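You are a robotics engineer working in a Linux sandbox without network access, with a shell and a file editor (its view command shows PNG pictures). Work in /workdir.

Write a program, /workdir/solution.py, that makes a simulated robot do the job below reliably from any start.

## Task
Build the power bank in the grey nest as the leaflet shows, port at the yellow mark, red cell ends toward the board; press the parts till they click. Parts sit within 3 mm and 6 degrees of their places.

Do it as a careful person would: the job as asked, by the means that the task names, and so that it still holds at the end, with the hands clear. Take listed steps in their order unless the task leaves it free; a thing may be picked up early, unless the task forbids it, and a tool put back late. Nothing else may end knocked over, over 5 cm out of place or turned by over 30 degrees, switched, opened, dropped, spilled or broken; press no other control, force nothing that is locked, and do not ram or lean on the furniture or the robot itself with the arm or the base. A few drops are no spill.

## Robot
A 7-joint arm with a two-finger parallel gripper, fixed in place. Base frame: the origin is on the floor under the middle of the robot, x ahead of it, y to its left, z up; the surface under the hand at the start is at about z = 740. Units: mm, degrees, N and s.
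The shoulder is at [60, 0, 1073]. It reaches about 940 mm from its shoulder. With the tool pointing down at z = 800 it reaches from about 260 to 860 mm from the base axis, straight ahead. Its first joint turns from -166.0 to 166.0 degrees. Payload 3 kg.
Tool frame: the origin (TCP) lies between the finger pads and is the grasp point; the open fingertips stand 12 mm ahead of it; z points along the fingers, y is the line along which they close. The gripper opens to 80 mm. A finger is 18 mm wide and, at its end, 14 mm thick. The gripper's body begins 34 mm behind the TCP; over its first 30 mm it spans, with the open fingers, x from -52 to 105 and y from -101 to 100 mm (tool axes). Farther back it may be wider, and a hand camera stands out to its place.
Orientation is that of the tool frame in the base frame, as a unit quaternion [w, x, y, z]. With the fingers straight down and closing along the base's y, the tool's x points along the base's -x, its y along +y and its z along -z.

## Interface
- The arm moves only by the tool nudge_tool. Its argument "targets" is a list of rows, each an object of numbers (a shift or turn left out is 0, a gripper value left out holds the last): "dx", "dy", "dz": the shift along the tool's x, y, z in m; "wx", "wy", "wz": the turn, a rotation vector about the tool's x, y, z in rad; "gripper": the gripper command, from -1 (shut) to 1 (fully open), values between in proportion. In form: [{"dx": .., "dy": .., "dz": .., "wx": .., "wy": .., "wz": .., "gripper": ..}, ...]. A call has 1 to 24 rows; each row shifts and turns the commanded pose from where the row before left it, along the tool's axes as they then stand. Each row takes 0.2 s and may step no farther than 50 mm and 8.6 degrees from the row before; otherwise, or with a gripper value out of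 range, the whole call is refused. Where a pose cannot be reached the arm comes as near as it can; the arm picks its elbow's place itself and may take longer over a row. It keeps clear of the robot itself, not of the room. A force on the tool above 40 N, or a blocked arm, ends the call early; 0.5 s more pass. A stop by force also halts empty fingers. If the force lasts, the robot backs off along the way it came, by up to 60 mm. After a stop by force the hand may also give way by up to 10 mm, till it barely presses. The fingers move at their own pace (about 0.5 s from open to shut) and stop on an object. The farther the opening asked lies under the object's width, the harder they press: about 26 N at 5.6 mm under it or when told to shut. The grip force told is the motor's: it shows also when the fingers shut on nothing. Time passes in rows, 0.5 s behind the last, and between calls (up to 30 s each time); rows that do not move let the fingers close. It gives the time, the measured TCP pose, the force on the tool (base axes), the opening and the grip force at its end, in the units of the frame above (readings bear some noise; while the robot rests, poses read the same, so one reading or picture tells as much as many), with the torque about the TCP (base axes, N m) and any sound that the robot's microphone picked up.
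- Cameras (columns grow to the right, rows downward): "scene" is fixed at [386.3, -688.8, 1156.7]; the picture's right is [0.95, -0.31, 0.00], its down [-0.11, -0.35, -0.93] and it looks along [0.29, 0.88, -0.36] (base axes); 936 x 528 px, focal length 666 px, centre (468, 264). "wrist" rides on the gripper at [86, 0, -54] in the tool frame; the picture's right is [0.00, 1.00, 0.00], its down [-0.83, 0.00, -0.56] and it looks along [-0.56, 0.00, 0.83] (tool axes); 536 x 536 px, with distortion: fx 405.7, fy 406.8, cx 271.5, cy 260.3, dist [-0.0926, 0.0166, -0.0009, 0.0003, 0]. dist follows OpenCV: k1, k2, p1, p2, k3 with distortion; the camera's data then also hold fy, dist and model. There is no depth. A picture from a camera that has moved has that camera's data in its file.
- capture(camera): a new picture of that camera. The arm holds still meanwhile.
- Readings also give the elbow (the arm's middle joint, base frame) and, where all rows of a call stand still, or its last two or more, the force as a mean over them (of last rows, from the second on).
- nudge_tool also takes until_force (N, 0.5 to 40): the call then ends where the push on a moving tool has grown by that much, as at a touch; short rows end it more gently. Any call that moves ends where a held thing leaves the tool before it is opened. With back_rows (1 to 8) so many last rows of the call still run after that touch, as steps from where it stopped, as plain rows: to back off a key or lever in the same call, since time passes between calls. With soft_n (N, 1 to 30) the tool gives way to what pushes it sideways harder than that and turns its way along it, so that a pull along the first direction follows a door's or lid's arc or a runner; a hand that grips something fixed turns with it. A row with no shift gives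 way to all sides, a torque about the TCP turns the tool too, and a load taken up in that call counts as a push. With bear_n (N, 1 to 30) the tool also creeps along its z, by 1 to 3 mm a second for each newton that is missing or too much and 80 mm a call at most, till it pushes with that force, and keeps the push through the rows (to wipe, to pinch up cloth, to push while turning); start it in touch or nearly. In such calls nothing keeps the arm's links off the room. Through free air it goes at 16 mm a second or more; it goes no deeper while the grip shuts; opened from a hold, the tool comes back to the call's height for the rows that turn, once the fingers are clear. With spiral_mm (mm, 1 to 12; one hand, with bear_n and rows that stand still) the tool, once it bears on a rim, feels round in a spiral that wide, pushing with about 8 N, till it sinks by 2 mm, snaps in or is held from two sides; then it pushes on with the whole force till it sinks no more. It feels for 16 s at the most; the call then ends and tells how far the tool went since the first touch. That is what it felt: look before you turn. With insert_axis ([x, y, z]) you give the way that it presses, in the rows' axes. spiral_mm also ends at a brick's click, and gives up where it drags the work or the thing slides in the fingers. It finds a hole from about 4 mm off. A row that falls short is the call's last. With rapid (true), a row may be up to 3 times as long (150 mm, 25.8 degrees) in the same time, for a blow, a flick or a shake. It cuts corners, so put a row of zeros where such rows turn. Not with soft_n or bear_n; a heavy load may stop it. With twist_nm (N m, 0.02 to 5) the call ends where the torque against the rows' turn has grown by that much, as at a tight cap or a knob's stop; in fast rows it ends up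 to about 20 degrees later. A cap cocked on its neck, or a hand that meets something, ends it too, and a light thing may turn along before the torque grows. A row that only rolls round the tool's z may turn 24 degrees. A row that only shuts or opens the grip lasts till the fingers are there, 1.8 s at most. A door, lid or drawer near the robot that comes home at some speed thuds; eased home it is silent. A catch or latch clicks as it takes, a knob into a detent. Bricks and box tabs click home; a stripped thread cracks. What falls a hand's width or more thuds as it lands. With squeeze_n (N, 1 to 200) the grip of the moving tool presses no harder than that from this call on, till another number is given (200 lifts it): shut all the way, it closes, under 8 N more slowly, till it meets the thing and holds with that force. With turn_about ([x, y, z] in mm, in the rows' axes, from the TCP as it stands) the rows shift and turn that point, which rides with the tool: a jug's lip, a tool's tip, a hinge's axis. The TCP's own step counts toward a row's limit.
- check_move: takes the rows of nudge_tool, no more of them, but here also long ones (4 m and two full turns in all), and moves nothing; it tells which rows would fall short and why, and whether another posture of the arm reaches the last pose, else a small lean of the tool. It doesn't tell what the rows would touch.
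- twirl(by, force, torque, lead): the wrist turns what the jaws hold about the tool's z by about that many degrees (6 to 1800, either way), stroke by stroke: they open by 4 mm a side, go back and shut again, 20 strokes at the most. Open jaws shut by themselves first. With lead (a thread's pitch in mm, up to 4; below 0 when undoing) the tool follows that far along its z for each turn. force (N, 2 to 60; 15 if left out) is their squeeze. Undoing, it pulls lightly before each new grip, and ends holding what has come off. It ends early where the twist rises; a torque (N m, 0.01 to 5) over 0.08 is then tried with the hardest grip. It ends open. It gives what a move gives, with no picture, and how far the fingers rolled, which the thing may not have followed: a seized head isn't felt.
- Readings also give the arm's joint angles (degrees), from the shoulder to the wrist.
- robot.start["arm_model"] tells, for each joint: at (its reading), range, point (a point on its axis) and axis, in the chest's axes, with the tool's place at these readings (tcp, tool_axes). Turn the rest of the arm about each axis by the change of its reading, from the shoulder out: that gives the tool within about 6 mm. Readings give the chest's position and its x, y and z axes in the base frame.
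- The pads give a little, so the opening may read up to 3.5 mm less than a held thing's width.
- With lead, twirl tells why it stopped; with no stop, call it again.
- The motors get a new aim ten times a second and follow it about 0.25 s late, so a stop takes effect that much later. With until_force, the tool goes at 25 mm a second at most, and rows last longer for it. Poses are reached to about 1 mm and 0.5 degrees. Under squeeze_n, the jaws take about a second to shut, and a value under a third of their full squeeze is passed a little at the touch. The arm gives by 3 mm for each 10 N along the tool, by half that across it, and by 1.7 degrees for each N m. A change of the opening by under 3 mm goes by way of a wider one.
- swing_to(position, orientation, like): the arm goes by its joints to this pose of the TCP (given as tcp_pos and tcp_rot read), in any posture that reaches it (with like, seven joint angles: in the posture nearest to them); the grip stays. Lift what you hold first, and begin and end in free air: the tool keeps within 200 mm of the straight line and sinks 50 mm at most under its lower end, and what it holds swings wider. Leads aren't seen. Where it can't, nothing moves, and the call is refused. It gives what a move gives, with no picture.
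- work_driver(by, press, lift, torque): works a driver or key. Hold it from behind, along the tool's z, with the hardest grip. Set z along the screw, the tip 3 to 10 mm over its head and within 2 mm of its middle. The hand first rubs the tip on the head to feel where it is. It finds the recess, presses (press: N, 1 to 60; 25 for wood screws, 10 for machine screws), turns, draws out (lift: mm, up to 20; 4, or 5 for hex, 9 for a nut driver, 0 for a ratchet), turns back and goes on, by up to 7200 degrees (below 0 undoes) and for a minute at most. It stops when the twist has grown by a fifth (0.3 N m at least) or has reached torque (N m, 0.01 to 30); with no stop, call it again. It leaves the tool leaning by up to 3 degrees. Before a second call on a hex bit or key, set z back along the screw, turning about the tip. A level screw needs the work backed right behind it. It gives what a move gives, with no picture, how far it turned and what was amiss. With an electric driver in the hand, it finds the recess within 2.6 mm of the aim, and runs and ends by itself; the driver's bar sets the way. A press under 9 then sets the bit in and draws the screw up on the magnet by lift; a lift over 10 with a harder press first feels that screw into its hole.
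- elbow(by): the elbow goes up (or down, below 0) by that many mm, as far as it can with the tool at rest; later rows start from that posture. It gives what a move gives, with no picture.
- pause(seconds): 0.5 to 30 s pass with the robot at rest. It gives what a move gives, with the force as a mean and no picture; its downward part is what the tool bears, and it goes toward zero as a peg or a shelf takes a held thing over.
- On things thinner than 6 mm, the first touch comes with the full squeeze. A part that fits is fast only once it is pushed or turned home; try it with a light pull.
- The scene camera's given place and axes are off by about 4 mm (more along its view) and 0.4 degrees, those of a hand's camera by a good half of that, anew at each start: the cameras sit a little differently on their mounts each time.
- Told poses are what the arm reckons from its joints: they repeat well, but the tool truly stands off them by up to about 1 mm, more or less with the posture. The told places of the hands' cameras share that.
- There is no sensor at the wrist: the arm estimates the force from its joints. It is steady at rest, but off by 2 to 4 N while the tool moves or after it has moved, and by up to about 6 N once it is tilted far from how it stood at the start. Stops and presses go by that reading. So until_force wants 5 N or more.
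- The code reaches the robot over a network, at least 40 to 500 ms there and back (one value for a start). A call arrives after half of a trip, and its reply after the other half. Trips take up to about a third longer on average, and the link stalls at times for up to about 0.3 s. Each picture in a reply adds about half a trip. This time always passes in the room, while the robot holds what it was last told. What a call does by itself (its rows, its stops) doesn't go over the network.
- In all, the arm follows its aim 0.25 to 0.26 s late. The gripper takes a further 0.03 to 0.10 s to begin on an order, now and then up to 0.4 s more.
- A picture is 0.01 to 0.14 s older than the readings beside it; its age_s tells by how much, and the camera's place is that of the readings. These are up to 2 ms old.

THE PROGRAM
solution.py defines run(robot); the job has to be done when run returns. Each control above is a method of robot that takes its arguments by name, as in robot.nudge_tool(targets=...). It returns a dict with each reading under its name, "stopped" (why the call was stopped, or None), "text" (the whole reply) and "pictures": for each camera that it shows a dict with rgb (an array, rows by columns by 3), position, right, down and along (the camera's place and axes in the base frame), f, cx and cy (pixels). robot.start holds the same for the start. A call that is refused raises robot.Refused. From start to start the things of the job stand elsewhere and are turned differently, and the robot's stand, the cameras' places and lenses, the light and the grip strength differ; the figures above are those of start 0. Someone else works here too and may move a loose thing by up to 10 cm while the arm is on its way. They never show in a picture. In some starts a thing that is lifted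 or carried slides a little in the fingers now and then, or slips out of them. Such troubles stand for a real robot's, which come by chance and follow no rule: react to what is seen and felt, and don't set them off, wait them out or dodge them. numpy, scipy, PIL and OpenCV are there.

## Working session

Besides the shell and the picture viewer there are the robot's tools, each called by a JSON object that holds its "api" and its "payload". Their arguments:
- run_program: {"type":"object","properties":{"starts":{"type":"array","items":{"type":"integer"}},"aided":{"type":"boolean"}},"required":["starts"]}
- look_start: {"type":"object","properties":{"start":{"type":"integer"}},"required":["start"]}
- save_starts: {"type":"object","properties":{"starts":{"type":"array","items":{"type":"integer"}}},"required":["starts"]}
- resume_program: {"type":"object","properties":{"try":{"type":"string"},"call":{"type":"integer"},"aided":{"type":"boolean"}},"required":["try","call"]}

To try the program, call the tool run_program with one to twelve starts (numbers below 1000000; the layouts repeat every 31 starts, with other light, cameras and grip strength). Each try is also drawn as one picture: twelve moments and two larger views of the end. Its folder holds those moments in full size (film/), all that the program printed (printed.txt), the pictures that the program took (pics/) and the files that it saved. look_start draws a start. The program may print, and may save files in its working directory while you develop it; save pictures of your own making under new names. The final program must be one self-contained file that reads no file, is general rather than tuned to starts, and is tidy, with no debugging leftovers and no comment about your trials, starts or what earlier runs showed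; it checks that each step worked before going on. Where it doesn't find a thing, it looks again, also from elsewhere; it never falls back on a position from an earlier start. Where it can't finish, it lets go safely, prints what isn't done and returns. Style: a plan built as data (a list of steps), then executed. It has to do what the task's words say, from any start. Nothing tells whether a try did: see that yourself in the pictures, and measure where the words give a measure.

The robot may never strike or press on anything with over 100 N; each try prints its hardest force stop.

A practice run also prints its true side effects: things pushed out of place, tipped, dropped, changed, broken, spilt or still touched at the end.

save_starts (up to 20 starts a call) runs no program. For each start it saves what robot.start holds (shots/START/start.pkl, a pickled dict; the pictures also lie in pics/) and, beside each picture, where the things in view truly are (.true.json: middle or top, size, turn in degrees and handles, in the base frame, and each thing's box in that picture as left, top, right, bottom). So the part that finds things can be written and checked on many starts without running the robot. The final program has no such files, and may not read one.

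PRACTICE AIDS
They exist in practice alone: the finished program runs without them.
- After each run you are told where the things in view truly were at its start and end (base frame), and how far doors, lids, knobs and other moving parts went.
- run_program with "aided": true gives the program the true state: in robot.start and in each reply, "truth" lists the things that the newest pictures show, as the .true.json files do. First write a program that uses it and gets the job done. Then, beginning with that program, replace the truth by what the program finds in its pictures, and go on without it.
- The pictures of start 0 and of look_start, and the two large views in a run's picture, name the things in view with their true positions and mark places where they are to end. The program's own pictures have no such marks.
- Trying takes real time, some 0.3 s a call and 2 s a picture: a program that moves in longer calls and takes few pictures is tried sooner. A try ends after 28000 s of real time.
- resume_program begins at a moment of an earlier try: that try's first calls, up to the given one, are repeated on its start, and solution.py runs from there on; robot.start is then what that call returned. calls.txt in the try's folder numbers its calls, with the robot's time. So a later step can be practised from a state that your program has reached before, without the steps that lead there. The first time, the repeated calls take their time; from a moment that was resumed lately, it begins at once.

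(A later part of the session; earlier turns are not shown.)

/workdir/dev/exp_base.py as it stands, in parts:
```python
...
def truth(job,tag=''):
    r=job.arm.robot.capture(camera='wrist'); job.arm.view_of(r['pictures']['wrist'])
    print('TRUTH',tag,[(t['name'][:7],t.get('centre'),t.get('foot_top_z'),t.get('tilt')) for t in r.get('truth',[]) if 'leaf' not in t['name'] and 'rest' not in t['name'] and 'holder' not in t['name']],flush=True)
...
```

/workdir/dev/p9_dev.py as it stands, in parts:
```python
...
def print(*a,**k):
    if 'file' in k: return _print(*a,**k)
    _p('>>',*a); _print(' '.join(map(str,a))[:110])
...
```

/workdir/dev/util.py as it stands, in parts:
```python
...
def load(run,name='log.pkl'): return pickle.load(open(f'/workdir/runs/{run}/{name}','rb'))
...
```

{"api": "run_program", "payload": {"starts": [51,44,54,57,61,50], "aided": true}}

```text
start 51: the program ran to its end; ended at 729 s after 318 calls; force stops 0; side effects: none; picture: runs/037_start51/film.png
truly, at the start (base frame, mm): lower shell middle [530.0, 73.0, 749.0], turned 4.0 degrees; circuit board middle [577.0, -21.0, 746.0], turned 68.0 degrees; battery cell middle [685.0, 406.0, 750.0], turned 17.0 degrees; battery cell middle [878.0, 258.0, 751.0], turned 100.0 degrees; display module middle [588.0, -82.0, 747.0], turned -128.0 degrees; upper shell middle [667.0, -124.0, 749.0], turned -104.0 degrees; push button middle [812.0, 38.0, 747.0], turned -98.0 degrees; small parts holder middle [640.0, -260.0, 744.0], turned -90.0 degrees
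truly, at the end (base frame, mm): lower shell middle [680.0, 40.0, 759.0], turned -89.0 degrees; circuit board middle [777.0, -6.0, 746.0], turned -131.0 degrees; battery cell middle [692.0, 55.0, 763.0], turned -89.0 degrees; battery cell middle [667.0, 55.0, 763.0], turned -90.0 degrees; display module middle [782.0, 0.0, 750.0], turned -130.0 degrees; upper shell middle [667.0, -124.0, 749.0], turned -104.0 degrees; push button middle [812.0, 38.0, 747.0], turned -98.0 degrees
lower shell into the nest: stopped in row 6: the held thing left the tool; the commanded pose is now the measu
first cell: stopped in row 13: the held thing left the tool; the commanded pose is now the measured one
display module: the display does not stand in its seat
Stopped: no loose display was found
Not done: display module, upper shell, push button.

start 44: the program ran to its end; ended at 557 s after 261 calls; force stops 0; side effects: none; picture: runs/037_start44/film.png
truly, at the start (base frame, mm): lower shell middle [561.0, 116.0, 749.0], turned -160.0 degrees; circuit board middle [788.0, -84.0, 746.0], turned 24.0 degrees; battery cell middle [816.0, 228.0, 750.0], turned 133.0 degrees; battery cell middle [674.0, 124.0, 750.0], turned -104.0 degrees; display module middle [547.0, -33.0, 747.0], turned 146.0 degrees; upper shell middle [589.0, -156.0, 749.0], turned 90.0 degrees; push button middle [479.0, -26.0, 747.0], turned -41.0 degrees
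truly, at the end (base frame, mm): lower shell middle [680.0, -60.0, 759.0], turned -90.0 degrees; display module middle [681.0, -93.0, 766.0], turned -90.0 degrees; upper shell middle [680.0, -60.0, 769.0], turned -90.0 degrees; push button middle [664.0, -92.0, 776.0], turned 27.0 degrees; cell rest middle [755.0, 160.0, 743.0], turned -90.0 degrees; small parts holder middle [640.0, -360.0, 744.0], turned -90.0 degrees; power bank leaflet middle [946.0, -148.0, 873.0], turned -95.0 degrees
upper shell: the upper shell is no longer where it was
The power bank is built.

start 54: the program ran to its end; ended at 571 s after 300 calls; force stops 0; side effects: none; picture: runs/037_start54/film.png
truly, at the start (base frame, mm): lower shell middle [519.0, 292.0, 749.0], turned 104.0 degrees; circuit board middle [560.0, -55.0, 746.0], turned -1.0 degrees; battery cell middle [747.0, 341.0, 750.0], turned -21.0 degrees; battery cell middle [879.0, 242.0, 750.0], turned -74.0 degrees; display module middle [726.0, 74.0, 747.0], turned -129.0 degrees; upper shell middle [585.0, 127.0, 749.0], turned 118.0 degrees; push button middle [662.0, 67.0, 747.0], turned 16.0 degrees; small parts holder middle [690.0, -110.0, 744.0], turned -90.0 degrees
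truly, at the end (base frame, mm): lower shell middle [731.0, 190.0, 759.0], turned -90.0 degrees; display module middle [732.0, 157.0, 766.0], turned -90.0 degrees; upper shell middle [731.0, 190.0, 769.0], turned -90.0 degrees; push button middle [714.0, 158.0, 776.0], turned 60.0 degrees; small parts holder middle [690.0, -110.0, 744.0], turned -90.0 degrees; cell rest middle [805.0, 410.0, 743.0], turned -90.0 degrees; power bank leaflet middle [1020.0, 146.0, 873.0], turned -90.0 degrees
The power bank is built.

start 57: the program ran to its end; ended at 516 s after 307 calls; force stops 0; side effects: none; picture: runs/037_start57/film.png
truly, at the start (base frame, mm): lower shell middle [535.0, 180.0, 749.0], turned -34.0 degrees; circuit board middle [677.0, -79.0, 746.0], turned -46.0 degrees; battery cell middle [587.0, 341.0, 751.0], turned -103.0 degrees; battery cell middle [787.0, 167.0, 750.0], turned 99.0 degrees; display module middle [798.0, 87.0, 747.0], turned -74.0 degrees; upper shell middle [814.0, -189.0, 749.0], turned -89.0 degrees; push button middle [576.0, -34.0, 747.0], turned -137.0 degrees; cell rest middle [738.0, 300.0, 743.0], turned -86.0 degrees
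truly, at the end (base frame, mm): lower shell middle [680.0, 90.0, 759.0], turned -90.0 degrees; display module middle [680.0, 57.0, 766.0], turned -90.0 degrees; upper shell middle [680.0, 90.0, 769.0], turned -90.0 degrees; push button middle [664.0, 58.0, 776.0], turned -92.0 degrees; cell rest middle [738.0, 300.0, 743.0], turned -86.0 degrees; small parts holder middle [640.0, -210.0, 744.0], turned -90.0 degrees; power bank leaflet middle [930.0, 117.0, 873.0], turned -90.0 degrees
lower shell into the nest: the lower shell is no longer where it was
display module: stopped in row 8: the held thing left the tool; the commanded pose is now the measured one
The power bank is built.

start 61: the program ran to its end; ended at 721 s after 377 calls; force stops 0; side effects: none; picture: runs/037_start61/film.png
truly, at the start (base frame, mm): lower shell middle [516.0, 197.0, 749.0], turned -9.0 degrees; circuit board middle [674.0, 31.0, 746.0], turned -99.0 degrees; battery cell middle [661.0, 503.0, 750.0], turned -17.0 degrees; battery cell middle [854.0, 308.0, 751.0], turned -104.0 degrees; display module middle [885.0, -46.0, 747.0], turned -166.0 degrees; upper shell middle [479.0, 11.0, 749.0], turned 145.0 degrees; push button middle [762.0, 158.0, 747.0], turned -92.0 degrees; small parts holder middle [640.0, -110.0, 744.0], turned -90.0 degrees
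truly, at the end (base frame, mm): lower shell middle [680.0, 189.0, 759.0], turned -90.0 degrees; display module middle [680.0, 157.0, 766.0], turned -91.0 degrees; upper shell middle [681.0, 190.0, 769.0], turned -90.0 degrees; push button middle [664.0, 158.0, 776.0], turned 41.0 degrees; small parts holder middle [640.0, -110.0, 744.0], turned -90.0 degrees; cell rest middle [767.0, 371.0, 743.0], turned -71.0 degrees; power bank leaflet middle [971.0, 206.0, 873.0], turned -90.0 degrees
push button: stopped in row 8: the held thing left the tool; the commanded pose is now the measured one
push button: stopped in row 13: the held thing left the tool; the commanded pose is now the measured one
The power bank is built.

start 50: the program ran to its end; ended at 572 s after 287 calls; force stops 0; side effects: none; picture: runs/037_start50/film.png
truly, at the start (base frame, mm): lower shell middle [594.0, 331.0, 749.0], turned 6.0 degrees; circuit board middle [560.0, 118.0, 746.0], turned 111.0 degrees; battery cell middle [704.0, 434.0, 750.0], turned -54.0 degrees; battery cell middle [818.0, 377.0, 750.0], turned -23.0 degrees; display module middle [585.0, 170.0, 747.0], turned -39.0 degrees; upper shell middle [788.0, -42.0, 749.0], turned 98.0 degrees; push button middle [489.0, -9.0, 747.0], turned -98.0 degrees; small parts holder middle [690.0, -60.0, 744.0], turned -90.0 degrees
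truly, at the end (base frame, mm): lower shell middle [730.0, 239.0, 759.0], turned -90.0 degrees; display module middle [731.0, 207.0, 766.0], turned -90.0 degrees; upper shell middle [731.0, 239.0, 769.0], turned -90.0 degrees; push button middle [714.0, 208.0, 776.0], turned -38.0 degrees; small parts holder middle [690.0, -60.0, 744.0], turned -90.0 degrees; cell rest middle [805.0, 460.0, 743.0], turned -90.0 degrees; power bank leaflet middle [1022.0, 190.0, 873.0], turned -89.0 degrees
The power bank is built.
```

```bash
cd /workdir; awk '/DONE second cell/{f=1} f' runs/037_start51/log.txt | grep -vE "locate|REVIEW|PIC| travel " | cut -c1-230 | head -120
```

```text
DONE second cell clicks 2 cpu 38
INSPECT board [577. -20. 746.] ([576.2, -20.5, 747.3], '[576.14, -20.6, 741.23] yaw 68.26 tilt 0.2', True) truth [('circuit', [577.0, -21.0, 746.0], 68.0, 0)]
    fit measure board pic 56 q 0.91 d [-0.08, -0.03, -0.23, 0.01, -0.09, 0.06] -> [576.07, -20.63, 740.99] yaw 68.33 tilt 0.2
  t348.1 pick n4 at [579.0, -14.0, 773.4] err [0.3, -0.1, -0.1, -0.1, 0.1, -0.3] F [-0.5, -0.3, -0.1] op 26.2 {'until_force': 10}
    fit measure board pic 57 q 0.85 d [0.22, 0.1, -0.74, 0.11, -0.16, -0.01] -> [576.38, -20.48, 740.49] yaw 68.25 tilt 0.3
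    fit measure board pic 57 q 0.90 d [0.04, -0.16, 0.07, -0.13, 0.08, 0.05] -> [576.41, -20.65, 740.56] yaw 68.30 tilt 0.1
  t351.0 pick n3 at [578.9, -13.6, 757.7] err [-0.2, 0.3, 0.6, -0.2, 0.2, 0.2] F [0.1, -1.2, 1.0] op 26.2 {'until_force': 10}
    fit measure board pic 58 q 0.72 d [-0.04, 0.01, -0.38, -0.01, -0.02, 0.08] -> [576.1, -20.59, 740.84] yaw 68.34 tilt 0.1
    fit measure board pic 58 q 0.81 d [-0.09, 0.07, 0.04, 0.07, 0.02, 0.05] -> [576.01, -20.51, 740.88] yaw 68.39 tilt 0.2
  t353.6 pick n0 at [578.9, -13.7, 757.3] err [] F [0.0, -1.1, 0.6] op 12.5 
    fit pick board pic 59 q 0.80 d [-0.09, 0.12, -1.12, -0.08, -0.61, 0.06] -> [575.91, -20.45, 741.46] yaw 68.44 tilt 0.8
  t356.4 pick n3 at [579.4, -13.7, 771.8] err [0.7, 0.0, -0.5, -0.1, 0.0, -0.0] F [0.1, -0.8, -0.4] op 12.5 
    HOLD board pic 60 q [0.59, 0.52, 0.03] n 3 ref 0.8 d [0.05, 0.01, -0.07, 0.45, 0.02, 0.22]
    fit measure_build nest pic 60 q 0.97 d [0.04, -0.37, -0.62, 0.13, -0.07, -0.01] -> [679.37, 40.3, 740.93] yaw -90.05 tilt 0.1
    fit measure_build whole pic 60 q 0.80 d [-0.66, -0.0, 0.54, -0.07, -0.02, -0.06] -> [678.71, 40.28, 751.07] yaw -90.11 tilt 0.0
  t367.0 insert n5 at [678.6, -7.8, 783.4] err [0.1, -0.4, 0.7, 0.2, 0.3, -0.5] F [0.3, -1.1, 0.7] op 12.5 {'until_force': 10}
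    HOLD board pic 61 q [0.48, 0.48, 0.48] n 33 ref 0.8 d [0.2, 0.03, -0.23, 0.44, 0.05, 0.28]
    fit measure_build nest pic 61 q 0.83 d [0.06, -0.59, -0.59, 0.12, -0.09, -0.01] -> [679.39, 40.09, 740.96] yaw -90.05 tilt 0.1
    fit measure_build whole pic 61 q 0.69 d [-0.65, 0.08, 0.39, -0.03, -0.08, -0.02] -> [678.75, 40.15, 750.95] yaw -90.07 tilt 0.1
  t372.8 trim n1 at [678.6, -8.0, 780.1] err [0.1, -0.4, -0.3, 0.1, -0.2, -0.1] F [0.2, -1.0, 1.3] op 12.5 
  t374.3 trim n1 at [678.6, -8.0, 780.1] err [0.1, -0.2, -0.2, 0.0, -0.1, -0.1] F [0.6, -1.0, 1.1] op 12.5 
  t375.8 trim n1 at [678.0, -7.0, 780.2] err [-0.5, 0.8, -0.1, -0.4, 0.5, -0.1] F [0.6, -1.9, -0.9] op 12.5 
  t377.3 trim n1 at [678.7, -7.4, 780.4] err [0.4, -0.0, 0.1, 0.2, 0.1, -0.1] F [-1.0, -1.0, -0.6] op 12.5 
  t379.6 insert n4 at [678.3, -7.8, 776.6] err [-0.2, -0.2, 0.2, 0.1, -0.2, 0.4] F [0.1, -0.8, 1.7] op 12.5 {'until_force': 12}
  t381.3 let_go n0 at [678.3, -7.8, 776.6] err [] F [0.3, -1.1, -0.3] op 16.7 
  t383.6 let_go n4 at [678.5, -8.2, 800.9] err [0.2, -0.4, -0.7, 0.0, -0.0, -0.0] F [0.1, -0.9, -1.4] op 16.7 
    fit insert board pic 62 q 0.51 d [-0.55, -0.72, -0.09, -0.52, -0.36, 0.7] -> [678.17, -0.72, 756.84] yaw -89.38 tilt 0.7
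  t393.5 press n3 at [678.7, -5.7, 783.7] err [0.1, 0.3, -0.3, 0.1, 0.1, 0.2] F [0.5, -1.9, 2.4] op 0.0 {'until_force': 10}
  t395.9 press n3 at [679.8, -5.9, 777.8] err [1.2, 0.1, 8.8, 0.1, -0.1, 0.2] F [-5.2, -0.9, 18.3] op 0.0 {'until_force': 34}
  t398.2 press n4 at [677.5, -6.1, 795.7] err [-1.1, -0.1, -8.3, 0.1, 0.1, -0.3] F [0.4, -0.8, -0.8] op 0.0 
DONE circuit board clicks 2 cpu 48
INSPECT display [588. -81. 747.] ([587.2, -81.1, 748.2], '[587.22, -81.12, 741.2] yaw 51.74 tilt 0.2', True) truth [('display', [588.0, -82.0, 747.0], -128.0, 0)]
    fit measure display pic 66 q 0.97 d [0.24, 0.09, -0.33, 0.16, -0.09, 0.5] -> [587.47, -81.0, 740.87] yaw 52.24 tilt 0.2
  t420.2 pick n5 at [587.8, -80.9, 777.7] err [0.3, 0.2, -0.2, 0.1, 0.2, -0.1] F [0.0, -0.6, 0.4] op 31.5 {'until_force': 10}
    fit measure display pic 67 q 0.92 d [0.58, 0.39, -0.98, 0.26, -0.39, 0.46] -> [587.85, -80.69, 740.22] yaw 52.20 tilt 0.4
    fit measure display pic 67 q 0.96 d [-0.05, -0.12, 0.03, 0.21, -0.26, -0.01] -> [587.83, -80.78, 740.25] yaw 52.19 tilt 0.7
  t423.0 pick n3 at [587.9, -80.9, 761.6] err [0.2, -0.1, 0.4, -0.2, 0.0, 0.4] F [-0.9, -0.8, 0.9] op 31.5 {'until_force': 10}
    fit measure display pic 68 q 0.91 d [0.52, 0.32, -0.8, 0.5, -0.6, 0.44] -> [587.81, -80.74, 740.4] yaw 52.19 tilt 0.7
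    fit measure display pic 68 q 0.87 d [0.02, 0.03, 0.03, 0.21, -0.23, -0.01] -> [587.87, -80.68, 740.43] yaw 52.18 tilt 1.0
  t425.5 pick n0 at [587.8, -80.9, 761.7] err [] F [-0.7, -1.2, 0.7] op 18.6 
    fit pick display pic 69 q 0.87 d [-0.2, 0.15, 0.01, 0.14, -0.32, 0.12] -> [587.91, -80.51, 740.39] yaw 52.48 tilt 1.0
  t428.2 pick n3 at [587.7, -80.7, 776.7] err [-0.1, 0.2, 0.0, -0.1, 0.0, -0.0] F [0.5, -1.6, -0.2] op 18.6 
    HOLD display pic 70 q [0.93, 0.93, 0.92] n 3 ref 0.87 d [0.02, 0.01, -0.02, -0.02, -0.32, 0.02]
    fit measure_build nest pic 70 q 0.68 d [-0.24, 0.35, -0.41, 0.11, -0.01, 0.01] -> [679.08, 41.02, 741.14] yaw -90.02 tilt 0.1
    fit measure_build whole pic 70 q 0.59 d [-0.77, -0.78, 0.31, 0.0, -0.11, -0.21] -> [678.33, 40.24, 751.05] yaw -90.23 tilt 0.1
  t435.6 insert n2 at [678.3, 7.4, 794.3] err [-0.0, -0.4, -0.3, -0.1, 0.0, 0.1] F [1.6, -0.9, 0.8] op 18.6 {'until_force': 10}
    HOLD display pic 71 q [0.97, 0.96, 0.24] n 3 ref 0.87 d [-0.1, 0.01, 0.02, -0.02, 0.1, 0.03]
    fit measure_build nest pic 71 q 0.71 d [-0.25, 0.48, -0.37, 0.11, -0.13, 0.01] -> [679.09, 41.15, 741.18] yaw -90.03 tilt 0.1
    fit measure_build whole pic 71 q 0.62 d [-0.77, -0.84, 0.37, 0.01, -0.11, -0.22] -> [678.33, 40.3, 751.15] yaw -90.25 tilt 0.2
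  t438.1 trim n1 at [678.6, 7.6, 793.6] err [0.2, -0.0, 0.1, -0.4, 0.1, 0.0] F [0.8, -1.0, 0.3] op 18.6 
  t439.6 trim n1 at [678.6, 7.5, 793.7] err [0.2, -0.1, 0.6, 0.1, 0.0, 0.1] F [0.9, 0.2, -0.2] op 18.6 
  t441.1 trim n1 at [677.9, 7.7, 792.8] err [-0.5, 0.1, -0.3, -0.1, 0.0, 0.1] F [0.9, -0.9, -0.1] op 18.6 
  t442.6 trim n1 at [677.9, 7.7, 792.8] err [-0.2, 0.0, 0.0, -0.1, 0.0, 0.1] F [0.4, -1.1, -0.3] op 18.6 
  t444.1 trim n1 at [678.5, 7.5, 792.7] err [0.4, -0.2, -0.1, -0.1, 0.0, 0.1] F [-0.1, 0.5, 0.5] op 18.6 
  t447.3 insert n9 at [679.1, 7.7, 785.7] err [0.8, 0.1, 1.8, 0.3, -0.1, 0.1] F [-0.4, -1.5, 4.3] op 18.6 {'until_force': 12}
  t449.6 let_go n0 at [679.0, 7.7, 785.7] err [] F [0.3, -1.9, 0.5] op 22.8 
  t451.9 let_go n4 at [678.4, 8.2, 808.6] err [-0.6, 0.5, -2.1, -0.0, -0.0, 0.0] F [1.0, -1.0, 0.0] op 22.8 
    fit insert display pic 72 q 0.47 d [1.84, 1.29, 0.62, 1.51, -26.37, 0.54] -> [683.1, 9.22, 764.79] yaw 90.66 tilt 26.6
>> display module: the display does not stand in its seat
INSPECT display [696.   6. 750.] ([677.7, 7.7, 771.4], '[681.22, 7.77, 765.27] yaw -89.94 tilt 29.8', False) truth [('lower s', [680.0, 40.0, 759.0], -89.0, 0), ('circuit', [681.0, -1.0, 762.0], -91.0, 0), ('display', [678.0, 7.0,
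    fit measure display pic 76 q 0.97 d [0.19, -0.19, -0.32, -0.69, 1.11, -0.34] -> [681.29, 7.49, 764.88] yaw -90.29 tilt 28.6
  t511.7 pick n4 at [676.3, 7.6, 802.9] err [-0.4, 0.2, 0.2, -0.5, -0.0, 0.0] F [0.4, -1.5, -0.5] op 27.4 {'until_force': 10}
    fit measure display pic 77 q 0.95 d [0.24, -0.14, -0.29, -0.86, 0.69, -0.45] -> [681.38, 7.51, 764.94] yaw -90.39 tilt 29.1
    fit measure display pic 77 q 0.95 d [-0.04, 0.06, 0.03, -0.03, -0.04, 0.05] -> [681.35, 7.57, 764.97] yaw -90.35 tilt 29.1
  t514.5 pick n3 at [680.5, 7.3, 787.1] err [0.5, -0.2, -0.0, 0.3, 0.4, 0.2] F [-0.1, -0.4, 0.8] op 27.4 {'until_force': 10}
    fit measure display pic 78 q 0.93 d [0.63, -0.25, -0.56, -1.11, 0.17, -0.62] -> [681.84, 7.36, 764.71] yaw -90.56 tilt 29.6
    fit measure display pic 78 q 0.90 d [0.08, -0.07, -0.07, 0.03, -0.04, -0.04] -> [681.92, 7.29, 764.64] yaw -90.60 tilt 29.6
  t517.0 pick n0 at [680.1, 7.4, 786.9] err [] F [0.3, -2.2, 0.4] op 14.8 
    fit pick display pic 79 q 0.79 d [-0.02, 0.05, -0.04, 0.35, -0.66, 0.22] -> [682.4, 7.47, 764.72] yaw -90.48 tilt 30.7
  t519.8 pick n3 at [680.7, 7.2, 801.5] err [0.2, -0.2, -0.3, -0.1, -0.0, -0.0] F [0.1, -2.0, -0.3] op 14.8 
    HOLD display pic 80 q [0.87, 0.39, 0.38] n 3 ref 0.79 d [0.02, 0.01, 0.06, -0.12, 0.79, -0.12]
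  t528.2 set_aside n9 at [787.6, -6.9, 768.4] err [0.3, -0.4, 2.3, 0.0, 0.1, -0.0] F [-0.2, -1.1, 4.8] op 14.8 {'until_force': 12}
  t529.6 trim n1 at [787.4, -6.6, 766.9] err [0.1, -0.1, 0.8, 0.0, 0.0, 0.1] F [0.5, -0.9, 5.8] op 14.8 
  !! snap None
  t532.3 set_aside n6 at [789.2, -6.3, 763.3] err [1.9, 0.2, 4.0, 0.1, 0.0, 0.1] F [-1.1, -0.8, 12.5] op 14.8 {'until_force': 12}
  t534.6 let_go n0 at [789.1, -6.4, 762.7] err [] F [0.0, -1.1, 0.4] op 23.9 
  t537.0 let_go n4 at [787.0, -6.4, 781.3] err [-2.1, 0.0, -6.4, 0.0, 0.0, -0.0] F [0.1, -1.6, -0.7] op 23.9 
ASIDE display module [789.  -6. 763.] lean [11. 13.] part [779.81, -0.13, 761.16] yaw -130.41 tilt 0.1
INSPECT display [780.  -6. 750.] None truth [('circuit', [777.0, -6.0, 746.0], -131.0, 0), ('display', [782.0, 0.0, 750.0], -130.0, 0)]
INSPECT display [788.  -1. 750.] None truth [('circuit', [777.0, -6.0, 746.0], -131.0, 0), ('display', [782.0, 0.0, 750.0], -130.0, 0), ('push bu', [812.0, 38.0, 747.0], -98.0, 0)]
INSPECT display [770. -12. 750.] None truth [('circuit', [777.0, -6.0, 746.0], -131.0, 0), ('display', [782.0, 0.0, 750.0], -130.0, 0)]
INSPECT display [ 487. -613.  750.] None truth []
INSPECT display [678.  56. 750.] None truth [('lower s', [680.0, 40.0, 759.0], -89.0, 0), ('battery', [692.0, 55.0, 763.0], -89.0, 11), ('battery', [667.0, 55.0, 763.0], -90.0, 156)]
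INSPECT display [ 639. -287.  750.] None truth [('small p', [640.0, -260.0, 744.0], -90.0, 0)]
INSPECT display [ 645. -217.  750.] None truth [('small p', [640.0, -260.0, 744.0], -90.0, 0)]
INSPECT display [700.  52. 750.] None truth [('lower s', [680.0, 40.0, 759.0], -89.0, 0), ('battery', [692.0, 55.0, 763.0], -89.0, 11), ('battery', [667.0, 55.0, 763.0], -90.0, 156)]
INSPECT display [673.  51. 750.] None truth [('lower s', [680.0, 40.0, 759.0], -89.0, 0), ('battery', [692.0, 55.0, 763.0], -89.0, 11), ('battery', [667.0, 55.0, 763.0], -90.0, 156)]
INSPECT display [ 636. -298.  750.] None truth [('small p', [640.0, -260.0, 744.0], -90.0, 0)]
>> Stopped: no loose display was found
>> Not done: display module, upper shell, push button.
  t726.4 stand_clear n4 at [254.9, 278.4, 1030.1] err [-0.4, 0.5, 0.1, -0.2, 0.1, 0.0] F [0.0, -0.3, -1.1] op 80.2 
  t728.7 stand_clear n4 at [209.4, 212.4, 1109.7] err [0.3, -0.4, -0.4, -0.0, 0.0, 0.0] F [0.9, 0.2, -0.3] op 80.2 
```

View /workdir/runs/037_start51/film.png

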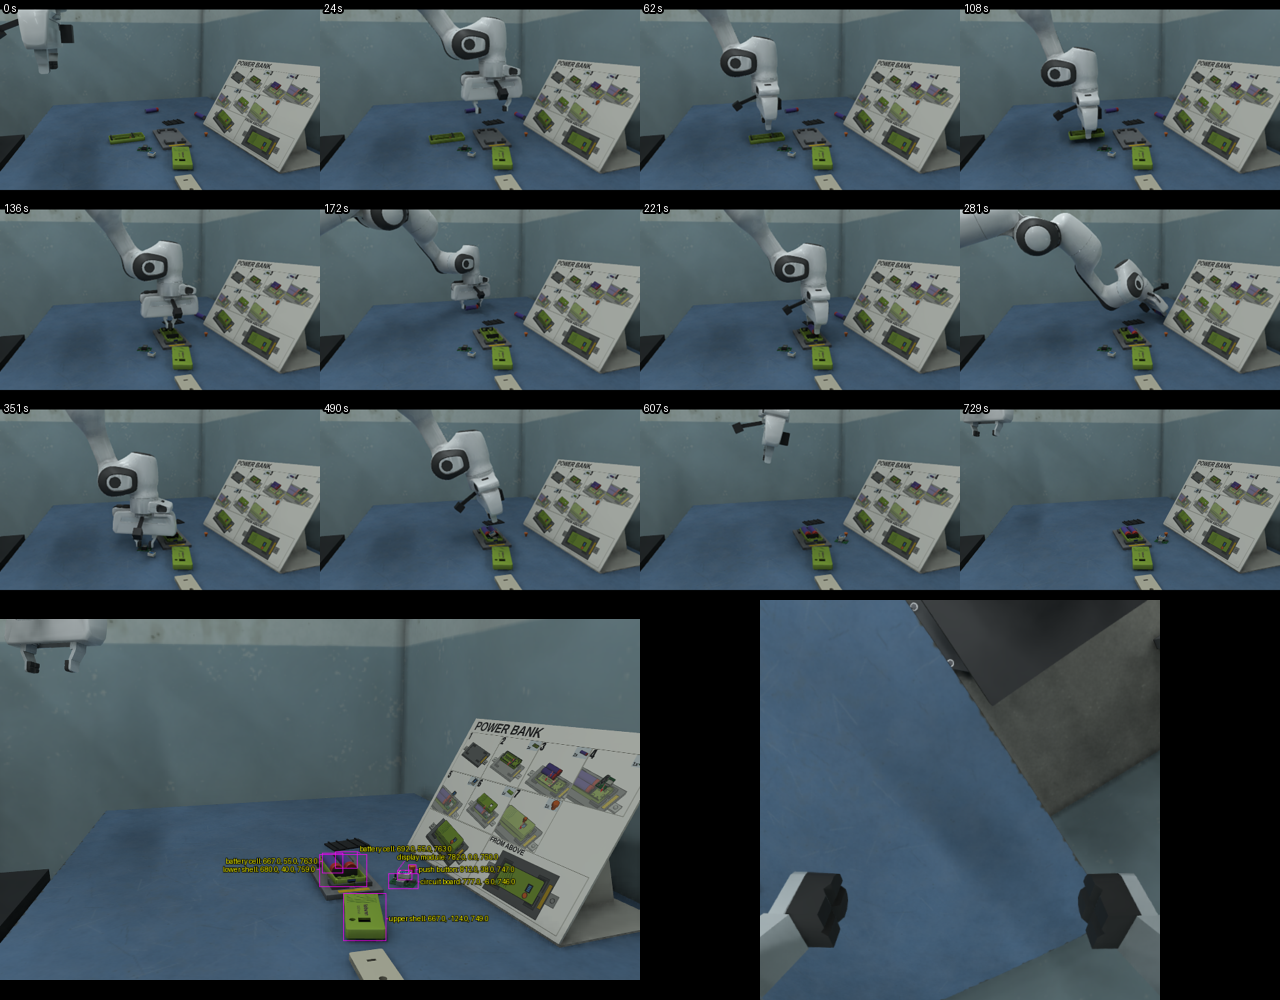

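```bash
cd /workdir/dev; cat insp.py | head -40; cat show.py | head -40; cat off.py | head -30; cd ..; for d in runs/03[0-2]_* runs/037_*; do echo -n "$d "; awk '/DONE circuit board/{f=1} /DONE display/{f=0} f' $d/log.txt | grep -E "measure_build whole" | awk '{printf "%s ", $7}'; awk '/DONE circuit board/{f=1} /DONE display/{f=0} f' $d/log.txt | grep -E " insert n.*force': 12" | sed 's/.*err/err/' | cut -c1-70 | tr '\n' ' '; echo; done
```

```text
import sys,re,glob
key={'lower shell':'lower s','upper shell':'upper s','cell':'battery','board':'circuit','display':'display','button':'push bu'}
for d in sorted(glob.glob(f'/workdir/runs/{sys.argv[1]}*')):
    out=[]
    for l in open(d+'/log.txt'):
        if l.startswith('INSPECT'):
            k=l[8:l.index(' [')]; m=re.search(r'tilt ([\d.]+)\', (\w+)',l); tr=re.findall(r"\('([a-z ]+)', \[.*?\], [-\d.]+, (\d+)\)",l)
            t=[b for a,b in tr if a==key[k]]
            s=f"{round(float(m[1])) if m else None}{'' if not m or m[2]=='True' else '~'}/{','.join(t)}"
            if s not in('0/0','0/0,0') and not (k=='cell' and m): out.append(f"{k[:3]}:{s}")
        elif l.startswith('ASIDE'): out.append('A')
        elif l.startswith('INJECT'): out.append('!')
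        elif l.startswith('>>') and 'purpose' not in l and 'is built' not in l: out.append('<'+l.split(':',1)[-1].strip()[:34]+'>')
        elif l.startswith('DONE'): out.append('|')
    print(d.split('/')[-1],' '.join(out[:80]))
import sys
from util import *
# show.py run n1,n2,.. [half] [cols] [cx cy]
r=sys.argv[1]; ns=[int(x) for x in sys.argv[2].split(',')]; h=int(sys.argv[3]) if len(sys.argv)>3 else 268; cols=int(sys.argv[4]) if len(sys.argv)>4 else 3
c=(int(sys.argv[5]),int(sys.argv[6])) if len(sys.argv)>6 else (268,268)
P,L=load(r,'dev.pkl'); ims=[]
for n in ns:
    ims.append(crop(P[n][0],c,h,420)); cv2.putText(ims[-1],f'{n}',(5,15),0,.5,(255,255,255))
sheet(ims,cols)
import json,glob,pickle,sys,time
from sol import *
NAMES={'lower shell':'lower shell','battery cell':'cell','circuit board':'board','display module':'display','upper shell':'upper shell','push button':'button'}
def things(s):
    out={}
    for f in sorted(glob.glob(f'/workdir/shots/{s}/pics/*.true.json')):
        for t in json.load(open(f))['things']: out[(t['name'],tuple(t['centre']))]=t
    return list(out.values())
class R: pass
def job_of(s):
    r=R(); r.start=pickle.load(open(f'/workdir/shots/{s}/start.pkl','rb')); job=Job(r)
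    T=things(s); hold=[t for t in T if 'holder' in t['name']]
    for t in T:
        P=shift(*t['centre'])@turn(Z,t['yaw'])
        if t['name'] in NAMES:
            k=KINDS[NAMES[t['name']]]; P=P@pose(-k.shape.centre)
            lo=apply(P,k.shape.corners)[:,2].min()
            if abs(lo-740)<1.2: P=shift(z=740-lo)@P
            job.loose.append(Part(NAMES[t['name']],P))
        elif 'leaf' in t['name']:
            job.leaflet=(Shape([(np.vstack([layer(-1,195,-215,215,0),layer(133,140,-215,215,267)]),WHITE)]),shift(*t['centre'][:2],740)@turn(Z,t['yaw']+90)@shift(-90))
        else:
            a,b,c=np.array(t['size'])/2; job.clutter.append((solid(box(-a,a,-b,b,-c,c+1)),P))
    job.nest=shift(hold[0]['centre'][0]+40,hold[0]['centre'][1]+300,741)@turn(Z,-90) if hold and abs(hold[0]['yaw']+90)<1 else shift(680,-160,741)@turn(Z,-90)
    job.base=job.nest@SHELL_IN_NEST
    return job
if __name__=='__main__':
  for s in range(31):
    job=job_of(s); out=[]
    for step in PLAN:
runs/030_start43 0.57 0.61 0.59 0.61 err [0.4, 0.1, 3.7, 0.0, 0.0, 0.1] F [0.0, -1.5, 6.5] op 18.9 {'until_ err [0.4, 0.1, 2.1, -0.1, -0.2, -0.1] F [1.1, -1.7, 3.7] op 18.9 {'unt 
runs/030_start44 0.68 0.68 0.29 0.40 err [0.5, -0.3, 3.1, 0.0, -0.2, -0.1] F [-0.7, -2.2, 3.7] op 18.9 {'un err [0.7, -0.2, 2.8, -0.3, -0.3, -0.1] F [-1.3, 0.4, 4.7] op 18.9 {'un 
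runs/030_start45 0.69 0.64 0.67 0.65 err [1.0, -0.3, 3.8, 0.0, -0.5, -0.3] F [0.3, 0.5, 5.5] op 18.8 {'unti err [0.4, 0.4, 2.2, 0.0, 0.1, -0.1] F [0.2, 0.4, 4.5] op 18.8 {'until_ 
runs/030_start46 0.74 0.69 err [0.8, -0.6, 2.9, -0.0, -0.2, -0.0] F [0.4, -1.6, 6.4] op 18.7 {'un 
runs/031_start48 0.71 0.69 err [-1.0, 0.2, 2.3, 0.1, -0.0, 0.1] F [1.6, 3.3, 4.0] op 18.9 {'until 
runs/031_start49 0.64 0.66 err [0.1, 0.1, 2.5, 0.2, -0.2, -0.0] F [0.1, 3.0, 4.5] op 18.7 {'until 
runs/031_start50 0.77 0.76 err [0.9, 0.4, 2.6, -0.3, -0.5, 0.0] F [-1.4, -0.8, 4.4] op 18.6 {'unt 
runs/031_start51 
runs/031_start52 0.60 0.61 err [0.8, -0.3, 2.6, -0.2, -0.3, -0.1] F [-1.0, -1.2, 5.7] op 18.7 {'u 
runs/031_start53 0.68 0.70 err [-0.4, 0.8, 2.2, -0.2, 0.0, -0.4] F [-1.4, 3.8, 3.0] op 19.0 {'unt 
runs/032_start51 0.56 0.51 err [0.3, 0.2, 2.1, -0.2, -0.3, 0.1] F [-0.7, -0.1, 5.5] op 18.6 {'unt 
runs/032_start54 0.69 0.64 err [-0.1, 0.2, 2.5, 0.3, -0.1, 0.2] F [-0.6, 0.9, 5.2] op 18.9 {'unti 
runs/032_start55 0.67 0.71 err [1.1, -0.0, 2.8, -0.1, -0.2, 0.0] F [-0.9, -0.7, 5.3] op 18.6 {'un 
runs/032_start56 0.74 0.75 err [0.3, 0.3, 2.0, -0.2, -0.0, 0.0] F [0.4, -0.3, 5.8] op 18.7 {'unti 
runs/032_start57 0.65 0.58 err [0.4, 0.6, 1.6, -0.3, -0.4, 0.1] F [-1.9, -0.1, 5.7] op 18.9 {'unt 
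runs/032_start58 0.72 0.74 err [0.2, 0.3, 2.3, 0.1, 0.1, 0.1] F [-0.6, 1.9, 6.1] op 18.9 {'until_ 
runs/032_start60 0.69 0.66 err [0.2, 0.3, 1.7, 0.1, 0.1, -0.1] F [-0.8, 1.8, 3.5] op 19.0 {'until 
runs/032_start61 0.69 0.58 err [0.8, 0.1, 3.0, 0.1, -0.1, 0.2] F [-1.1, 2.1, 6.3] op 19.1 {'until 
runs/037_start44 0.68 0.67 err [0.2, 0.3, 1.7, -0.2, 0.0, -0.1] F [0.1, 2.3, 3.4] op 18.9 {'until 
runs/037_start50 0.63 0.62 err [-0.2, -0.1, 1.6, 0.1, 0.2, 0.4] F [-1.3, -0.1, 2.4] op 18.6 {'unt 
runs/037_start51 0.59 0.62 err [0.8, 0.1, 1.8, 0.3, -0.1, 0.1] F [-0.4, -1.5, 4.3] op 18.6 {'unti 
runs/037_start54 0.67 0.71 err [0.6, 0.2, 2.5, -0.0, 0.0, 0.1] F [-2.3, -1.6, 4.2] op 18.9 {'unti 
runs/037_start57 0.80 0.76 err [0.3, 0.0, 1.4, -0.4, -0.0, -0.1] F [-3.2, -0.6, 2.9] op 18.9 {'un 
runs/037_start61 0.61 0.54 err [0.3, 0.5, 2.4, 0.1, 0.2, -0.3] F [-0.8, -0.7, 4.8] op 18.8 {'unti 
```

```bash
cd /workdir/dev; export OMP_NUM_THREADS=1 OPENBLAS_NUM_THREADS=1; cat util.py; python3 - <<'E'
import pickle
T,_=pickle.load(open('/workdir/runs/037_start51/truth.pkl','rb'))
for n,tr in T:
    if 60<=n<=74: print(n,[(t['name'][:5],t['centre'],t['yaw'],t['tilt']) for t in tr if any(k in t['name'] for k in('lower','board','displ'))])
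E
python3 show.py 037_start51 62,63,70,71,72,78 200 3
```

```text
import cv2,numpy as np,pickle
def load(run,name='log.pkl'): return pickle.load(open(f'/workdir/runs/{run}/{name}','rb'))
def proj(p,X):
    X=np.atleast_2d(X)-p['position']; c=np.stack([X@p['right'],X@p['down'],X@p['along']],-1)
    x=c[:,0]/c[:,2]; y=c[:,1]/c[:,2]; k1,k2,p1,p2,k3=p.get('dist',np.zeros(5)); r=x*x+y*y; s=1+k1*r+k2*r*r+k3*r**3
    return np.stack([p['f']*(x*s+2*p1*x*y+p2*(r+2*x*x))+p['cx'],p.get('fy',p['f'])*(y*s+p1*(r+2*y*y)+2*p2*x*y)+p['cy']],-1)
def crop(p,c,h,size,gamma=0.7):
    u,v=c
    M=np.array([[size/(2*h),0,-(u-h)*size/(2*h)],[0,size/(2*h),-(v-h)*size/(2*h)]])
    im=cv2.warpAffine(p['rgb'][:,:,::-1],M,(size,size),flags=cv2.INTER_CUBIC)
    return (255*(im/255.)**gamma).astype(np.uint8)
def sheet(ims,cols,name='a'):
    ims=list(ims)
    while len(ims)%cols: ims.append(np.zeros_like(ims[0]))
    cv2.imwrite(f'/workdir/dev/{name}.png',np.vstack([np.hstack(ims[i:i+cols]) for i in range(0,len(ims),cols)]))
def rect(p,c,yaw,z,hx,hy,s,grid=5,gamma=0.7):
    xs=np.arange(-hx,hx,1/s); ys=np.arange(hy,-hy,-1/s); X,Y=np.meshgrid(xs,ys); a=np.radians(yaw)
    P=np.stack([c[0]+X*np.cos(a)-Y*np.sin(a),c[1]+X*np.sin(a)+Y*np.cos(a),np.full_like(X,z)],-1).reshape(-1,3)
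    uv=proj(p,P).reshape(*X.shape,2).astype(np.float32)
    im=cv2.remap(np.ascontiguousarray(p['rgb'][:,:,::-1]),uv[...,0],uv[...,1],cv2.INTER_CUBIC); im=(255*(im/255.)**gamma).astype(np.uint8)
    ov=im.copy()
    for x in range(-int(hx//grid)*grid,int(hx),grid):
        cv2.line(ov,(int((x+hx)*s),0),(int((x+hx)*s),9999),(255,255,255),1)
        if x%(2*grid)==0: cv2.putText(im,str(x),(int((x+hx)*s)-8,12),0,0.4,(0,255,255),1)
    for y in range(-int(hy//grid)*grid,int(hy),grid):
        cv2.line(ov,(0,int((hy-y)*s)),(9999,int((hy-y)*s)),(255,255,255),1)
        if y%(2*grid)==0: cv2.putText(im,str(y),(2,int((hy-y)*s)+4),0,0.4,(0,255,255),1)
    return cv2.addWeighted(im,0.8,ov,0.2,0)
60 [('lower', [679.0, 40.0, 759.0], -90.0, 0), ('circu', [680.0, 0.0, 797.0], -90.0, 0), ('displ', [588.0, -82.0, 747.0], -128.0, 0)]
61 [('lower', [679.0, 40.0, 759.0], -90.0, 0), ('circu', [679.0, 0.0, 773.0], -90.0, 1), ('displ', [588.0, -82.0, 747.0], -128.0, 0)]
62 [('lower', [679.0, 40.0, 759.0], -90.0, 0), ('circu', [679.0, -1.0, 762.0], -90.0, 0), ('displ', [588.0, -82.0, 747.0], -128.0, 0)]
63 [('lower', [680.0, 40.0, 759.0], -90.0, 0), ('circu', [679.0, -1.0, 762.0], -90.0, 0), ('displ', [588.0, -82.0, 747.0], -128.0, 0)]
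64 [('lower', [680.0, 40.0, 759.0], -90.0, 0), ('circu', [679.0, -1.0, 762.0], -90.0, 0), ('displ', [588.0, -82.0, 747.0], -128.0, 0)]
65 [('lower', [680.0, 40.0, 759.0], -90.0, 0), ('circu', [679.0, -1.0, 762.0], -90.0, 0), ('displ', [588.0, -82.0, 747.0], -128.0, 0)]
66 [('lower', [680.0, 40.0, 759.0], -90.0, 0), ('circu', [679.0, -1.0, 762.0], -90.0, 0), ('displ', [588.0, -82.0, 747.0], -128.0, 0)]
67 [('lower', [680.0, 40.0, 759.0], -90.0, 0), ('circu', [679.0, -1.0, 762.0], -90.0, 0), ('displ', [588.0, -82.0, 747.0], -128.0, 0)]
68 [('lower', [680.0, 40.0, 759.0], -90.0, 0), ('circu', [679.0, -1.0, 762.0], -90.0, 0), ('displ', [588.0, -82.0, 747.0], -128.0, 0)]
69 [('lower', [680.0, 40.0, 759.0], -90.0, 0), ('circu', [679.0, -1.0, 762.0], -90.0, 0), ('displ', [588.0, -82.0, 747.0], -128.0, 0)]
70 [('lower', [680.0, 40.0, 759.0], -90.0, 0), ('circu', [679.0, -1.0, 762.0], -90.0, 0), ('displ', [679.0, 6.0, 791.0], -90.0, 1)]
71 [('lower', [680.0, 40.0, 759.0], -90.0, 0), ('circu', [679.0, -1.0, 762.0], -90.0, 0), ('displ', [679.0, 6.0, 780.0], -90.0, 2)]
72 [('lower', [680.0, 40.0, 759.0], -89.0, 0), ('circu', [681.0, -1.0, 762.0], -91.0, 0), ('displ', [678.0, 7.0, 770.0], -90.0, 29)]
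73 [('lower', [680.0, 40.0, 759.0], -89.0, 0), ('circu', [681.0, -1.0, 762.0], -91.0, 0), ('displ', [678.0, 7.0, 770.0], -90.0, 29)]
74 [('lower', [680.0, 40.0, 759.0], -89.0, 0), ('circu', [681.0, -1.0, 762.0], -91.0, 0), ('displ', [678.0, 7.0, 770.0], -90.0, 29)]
```

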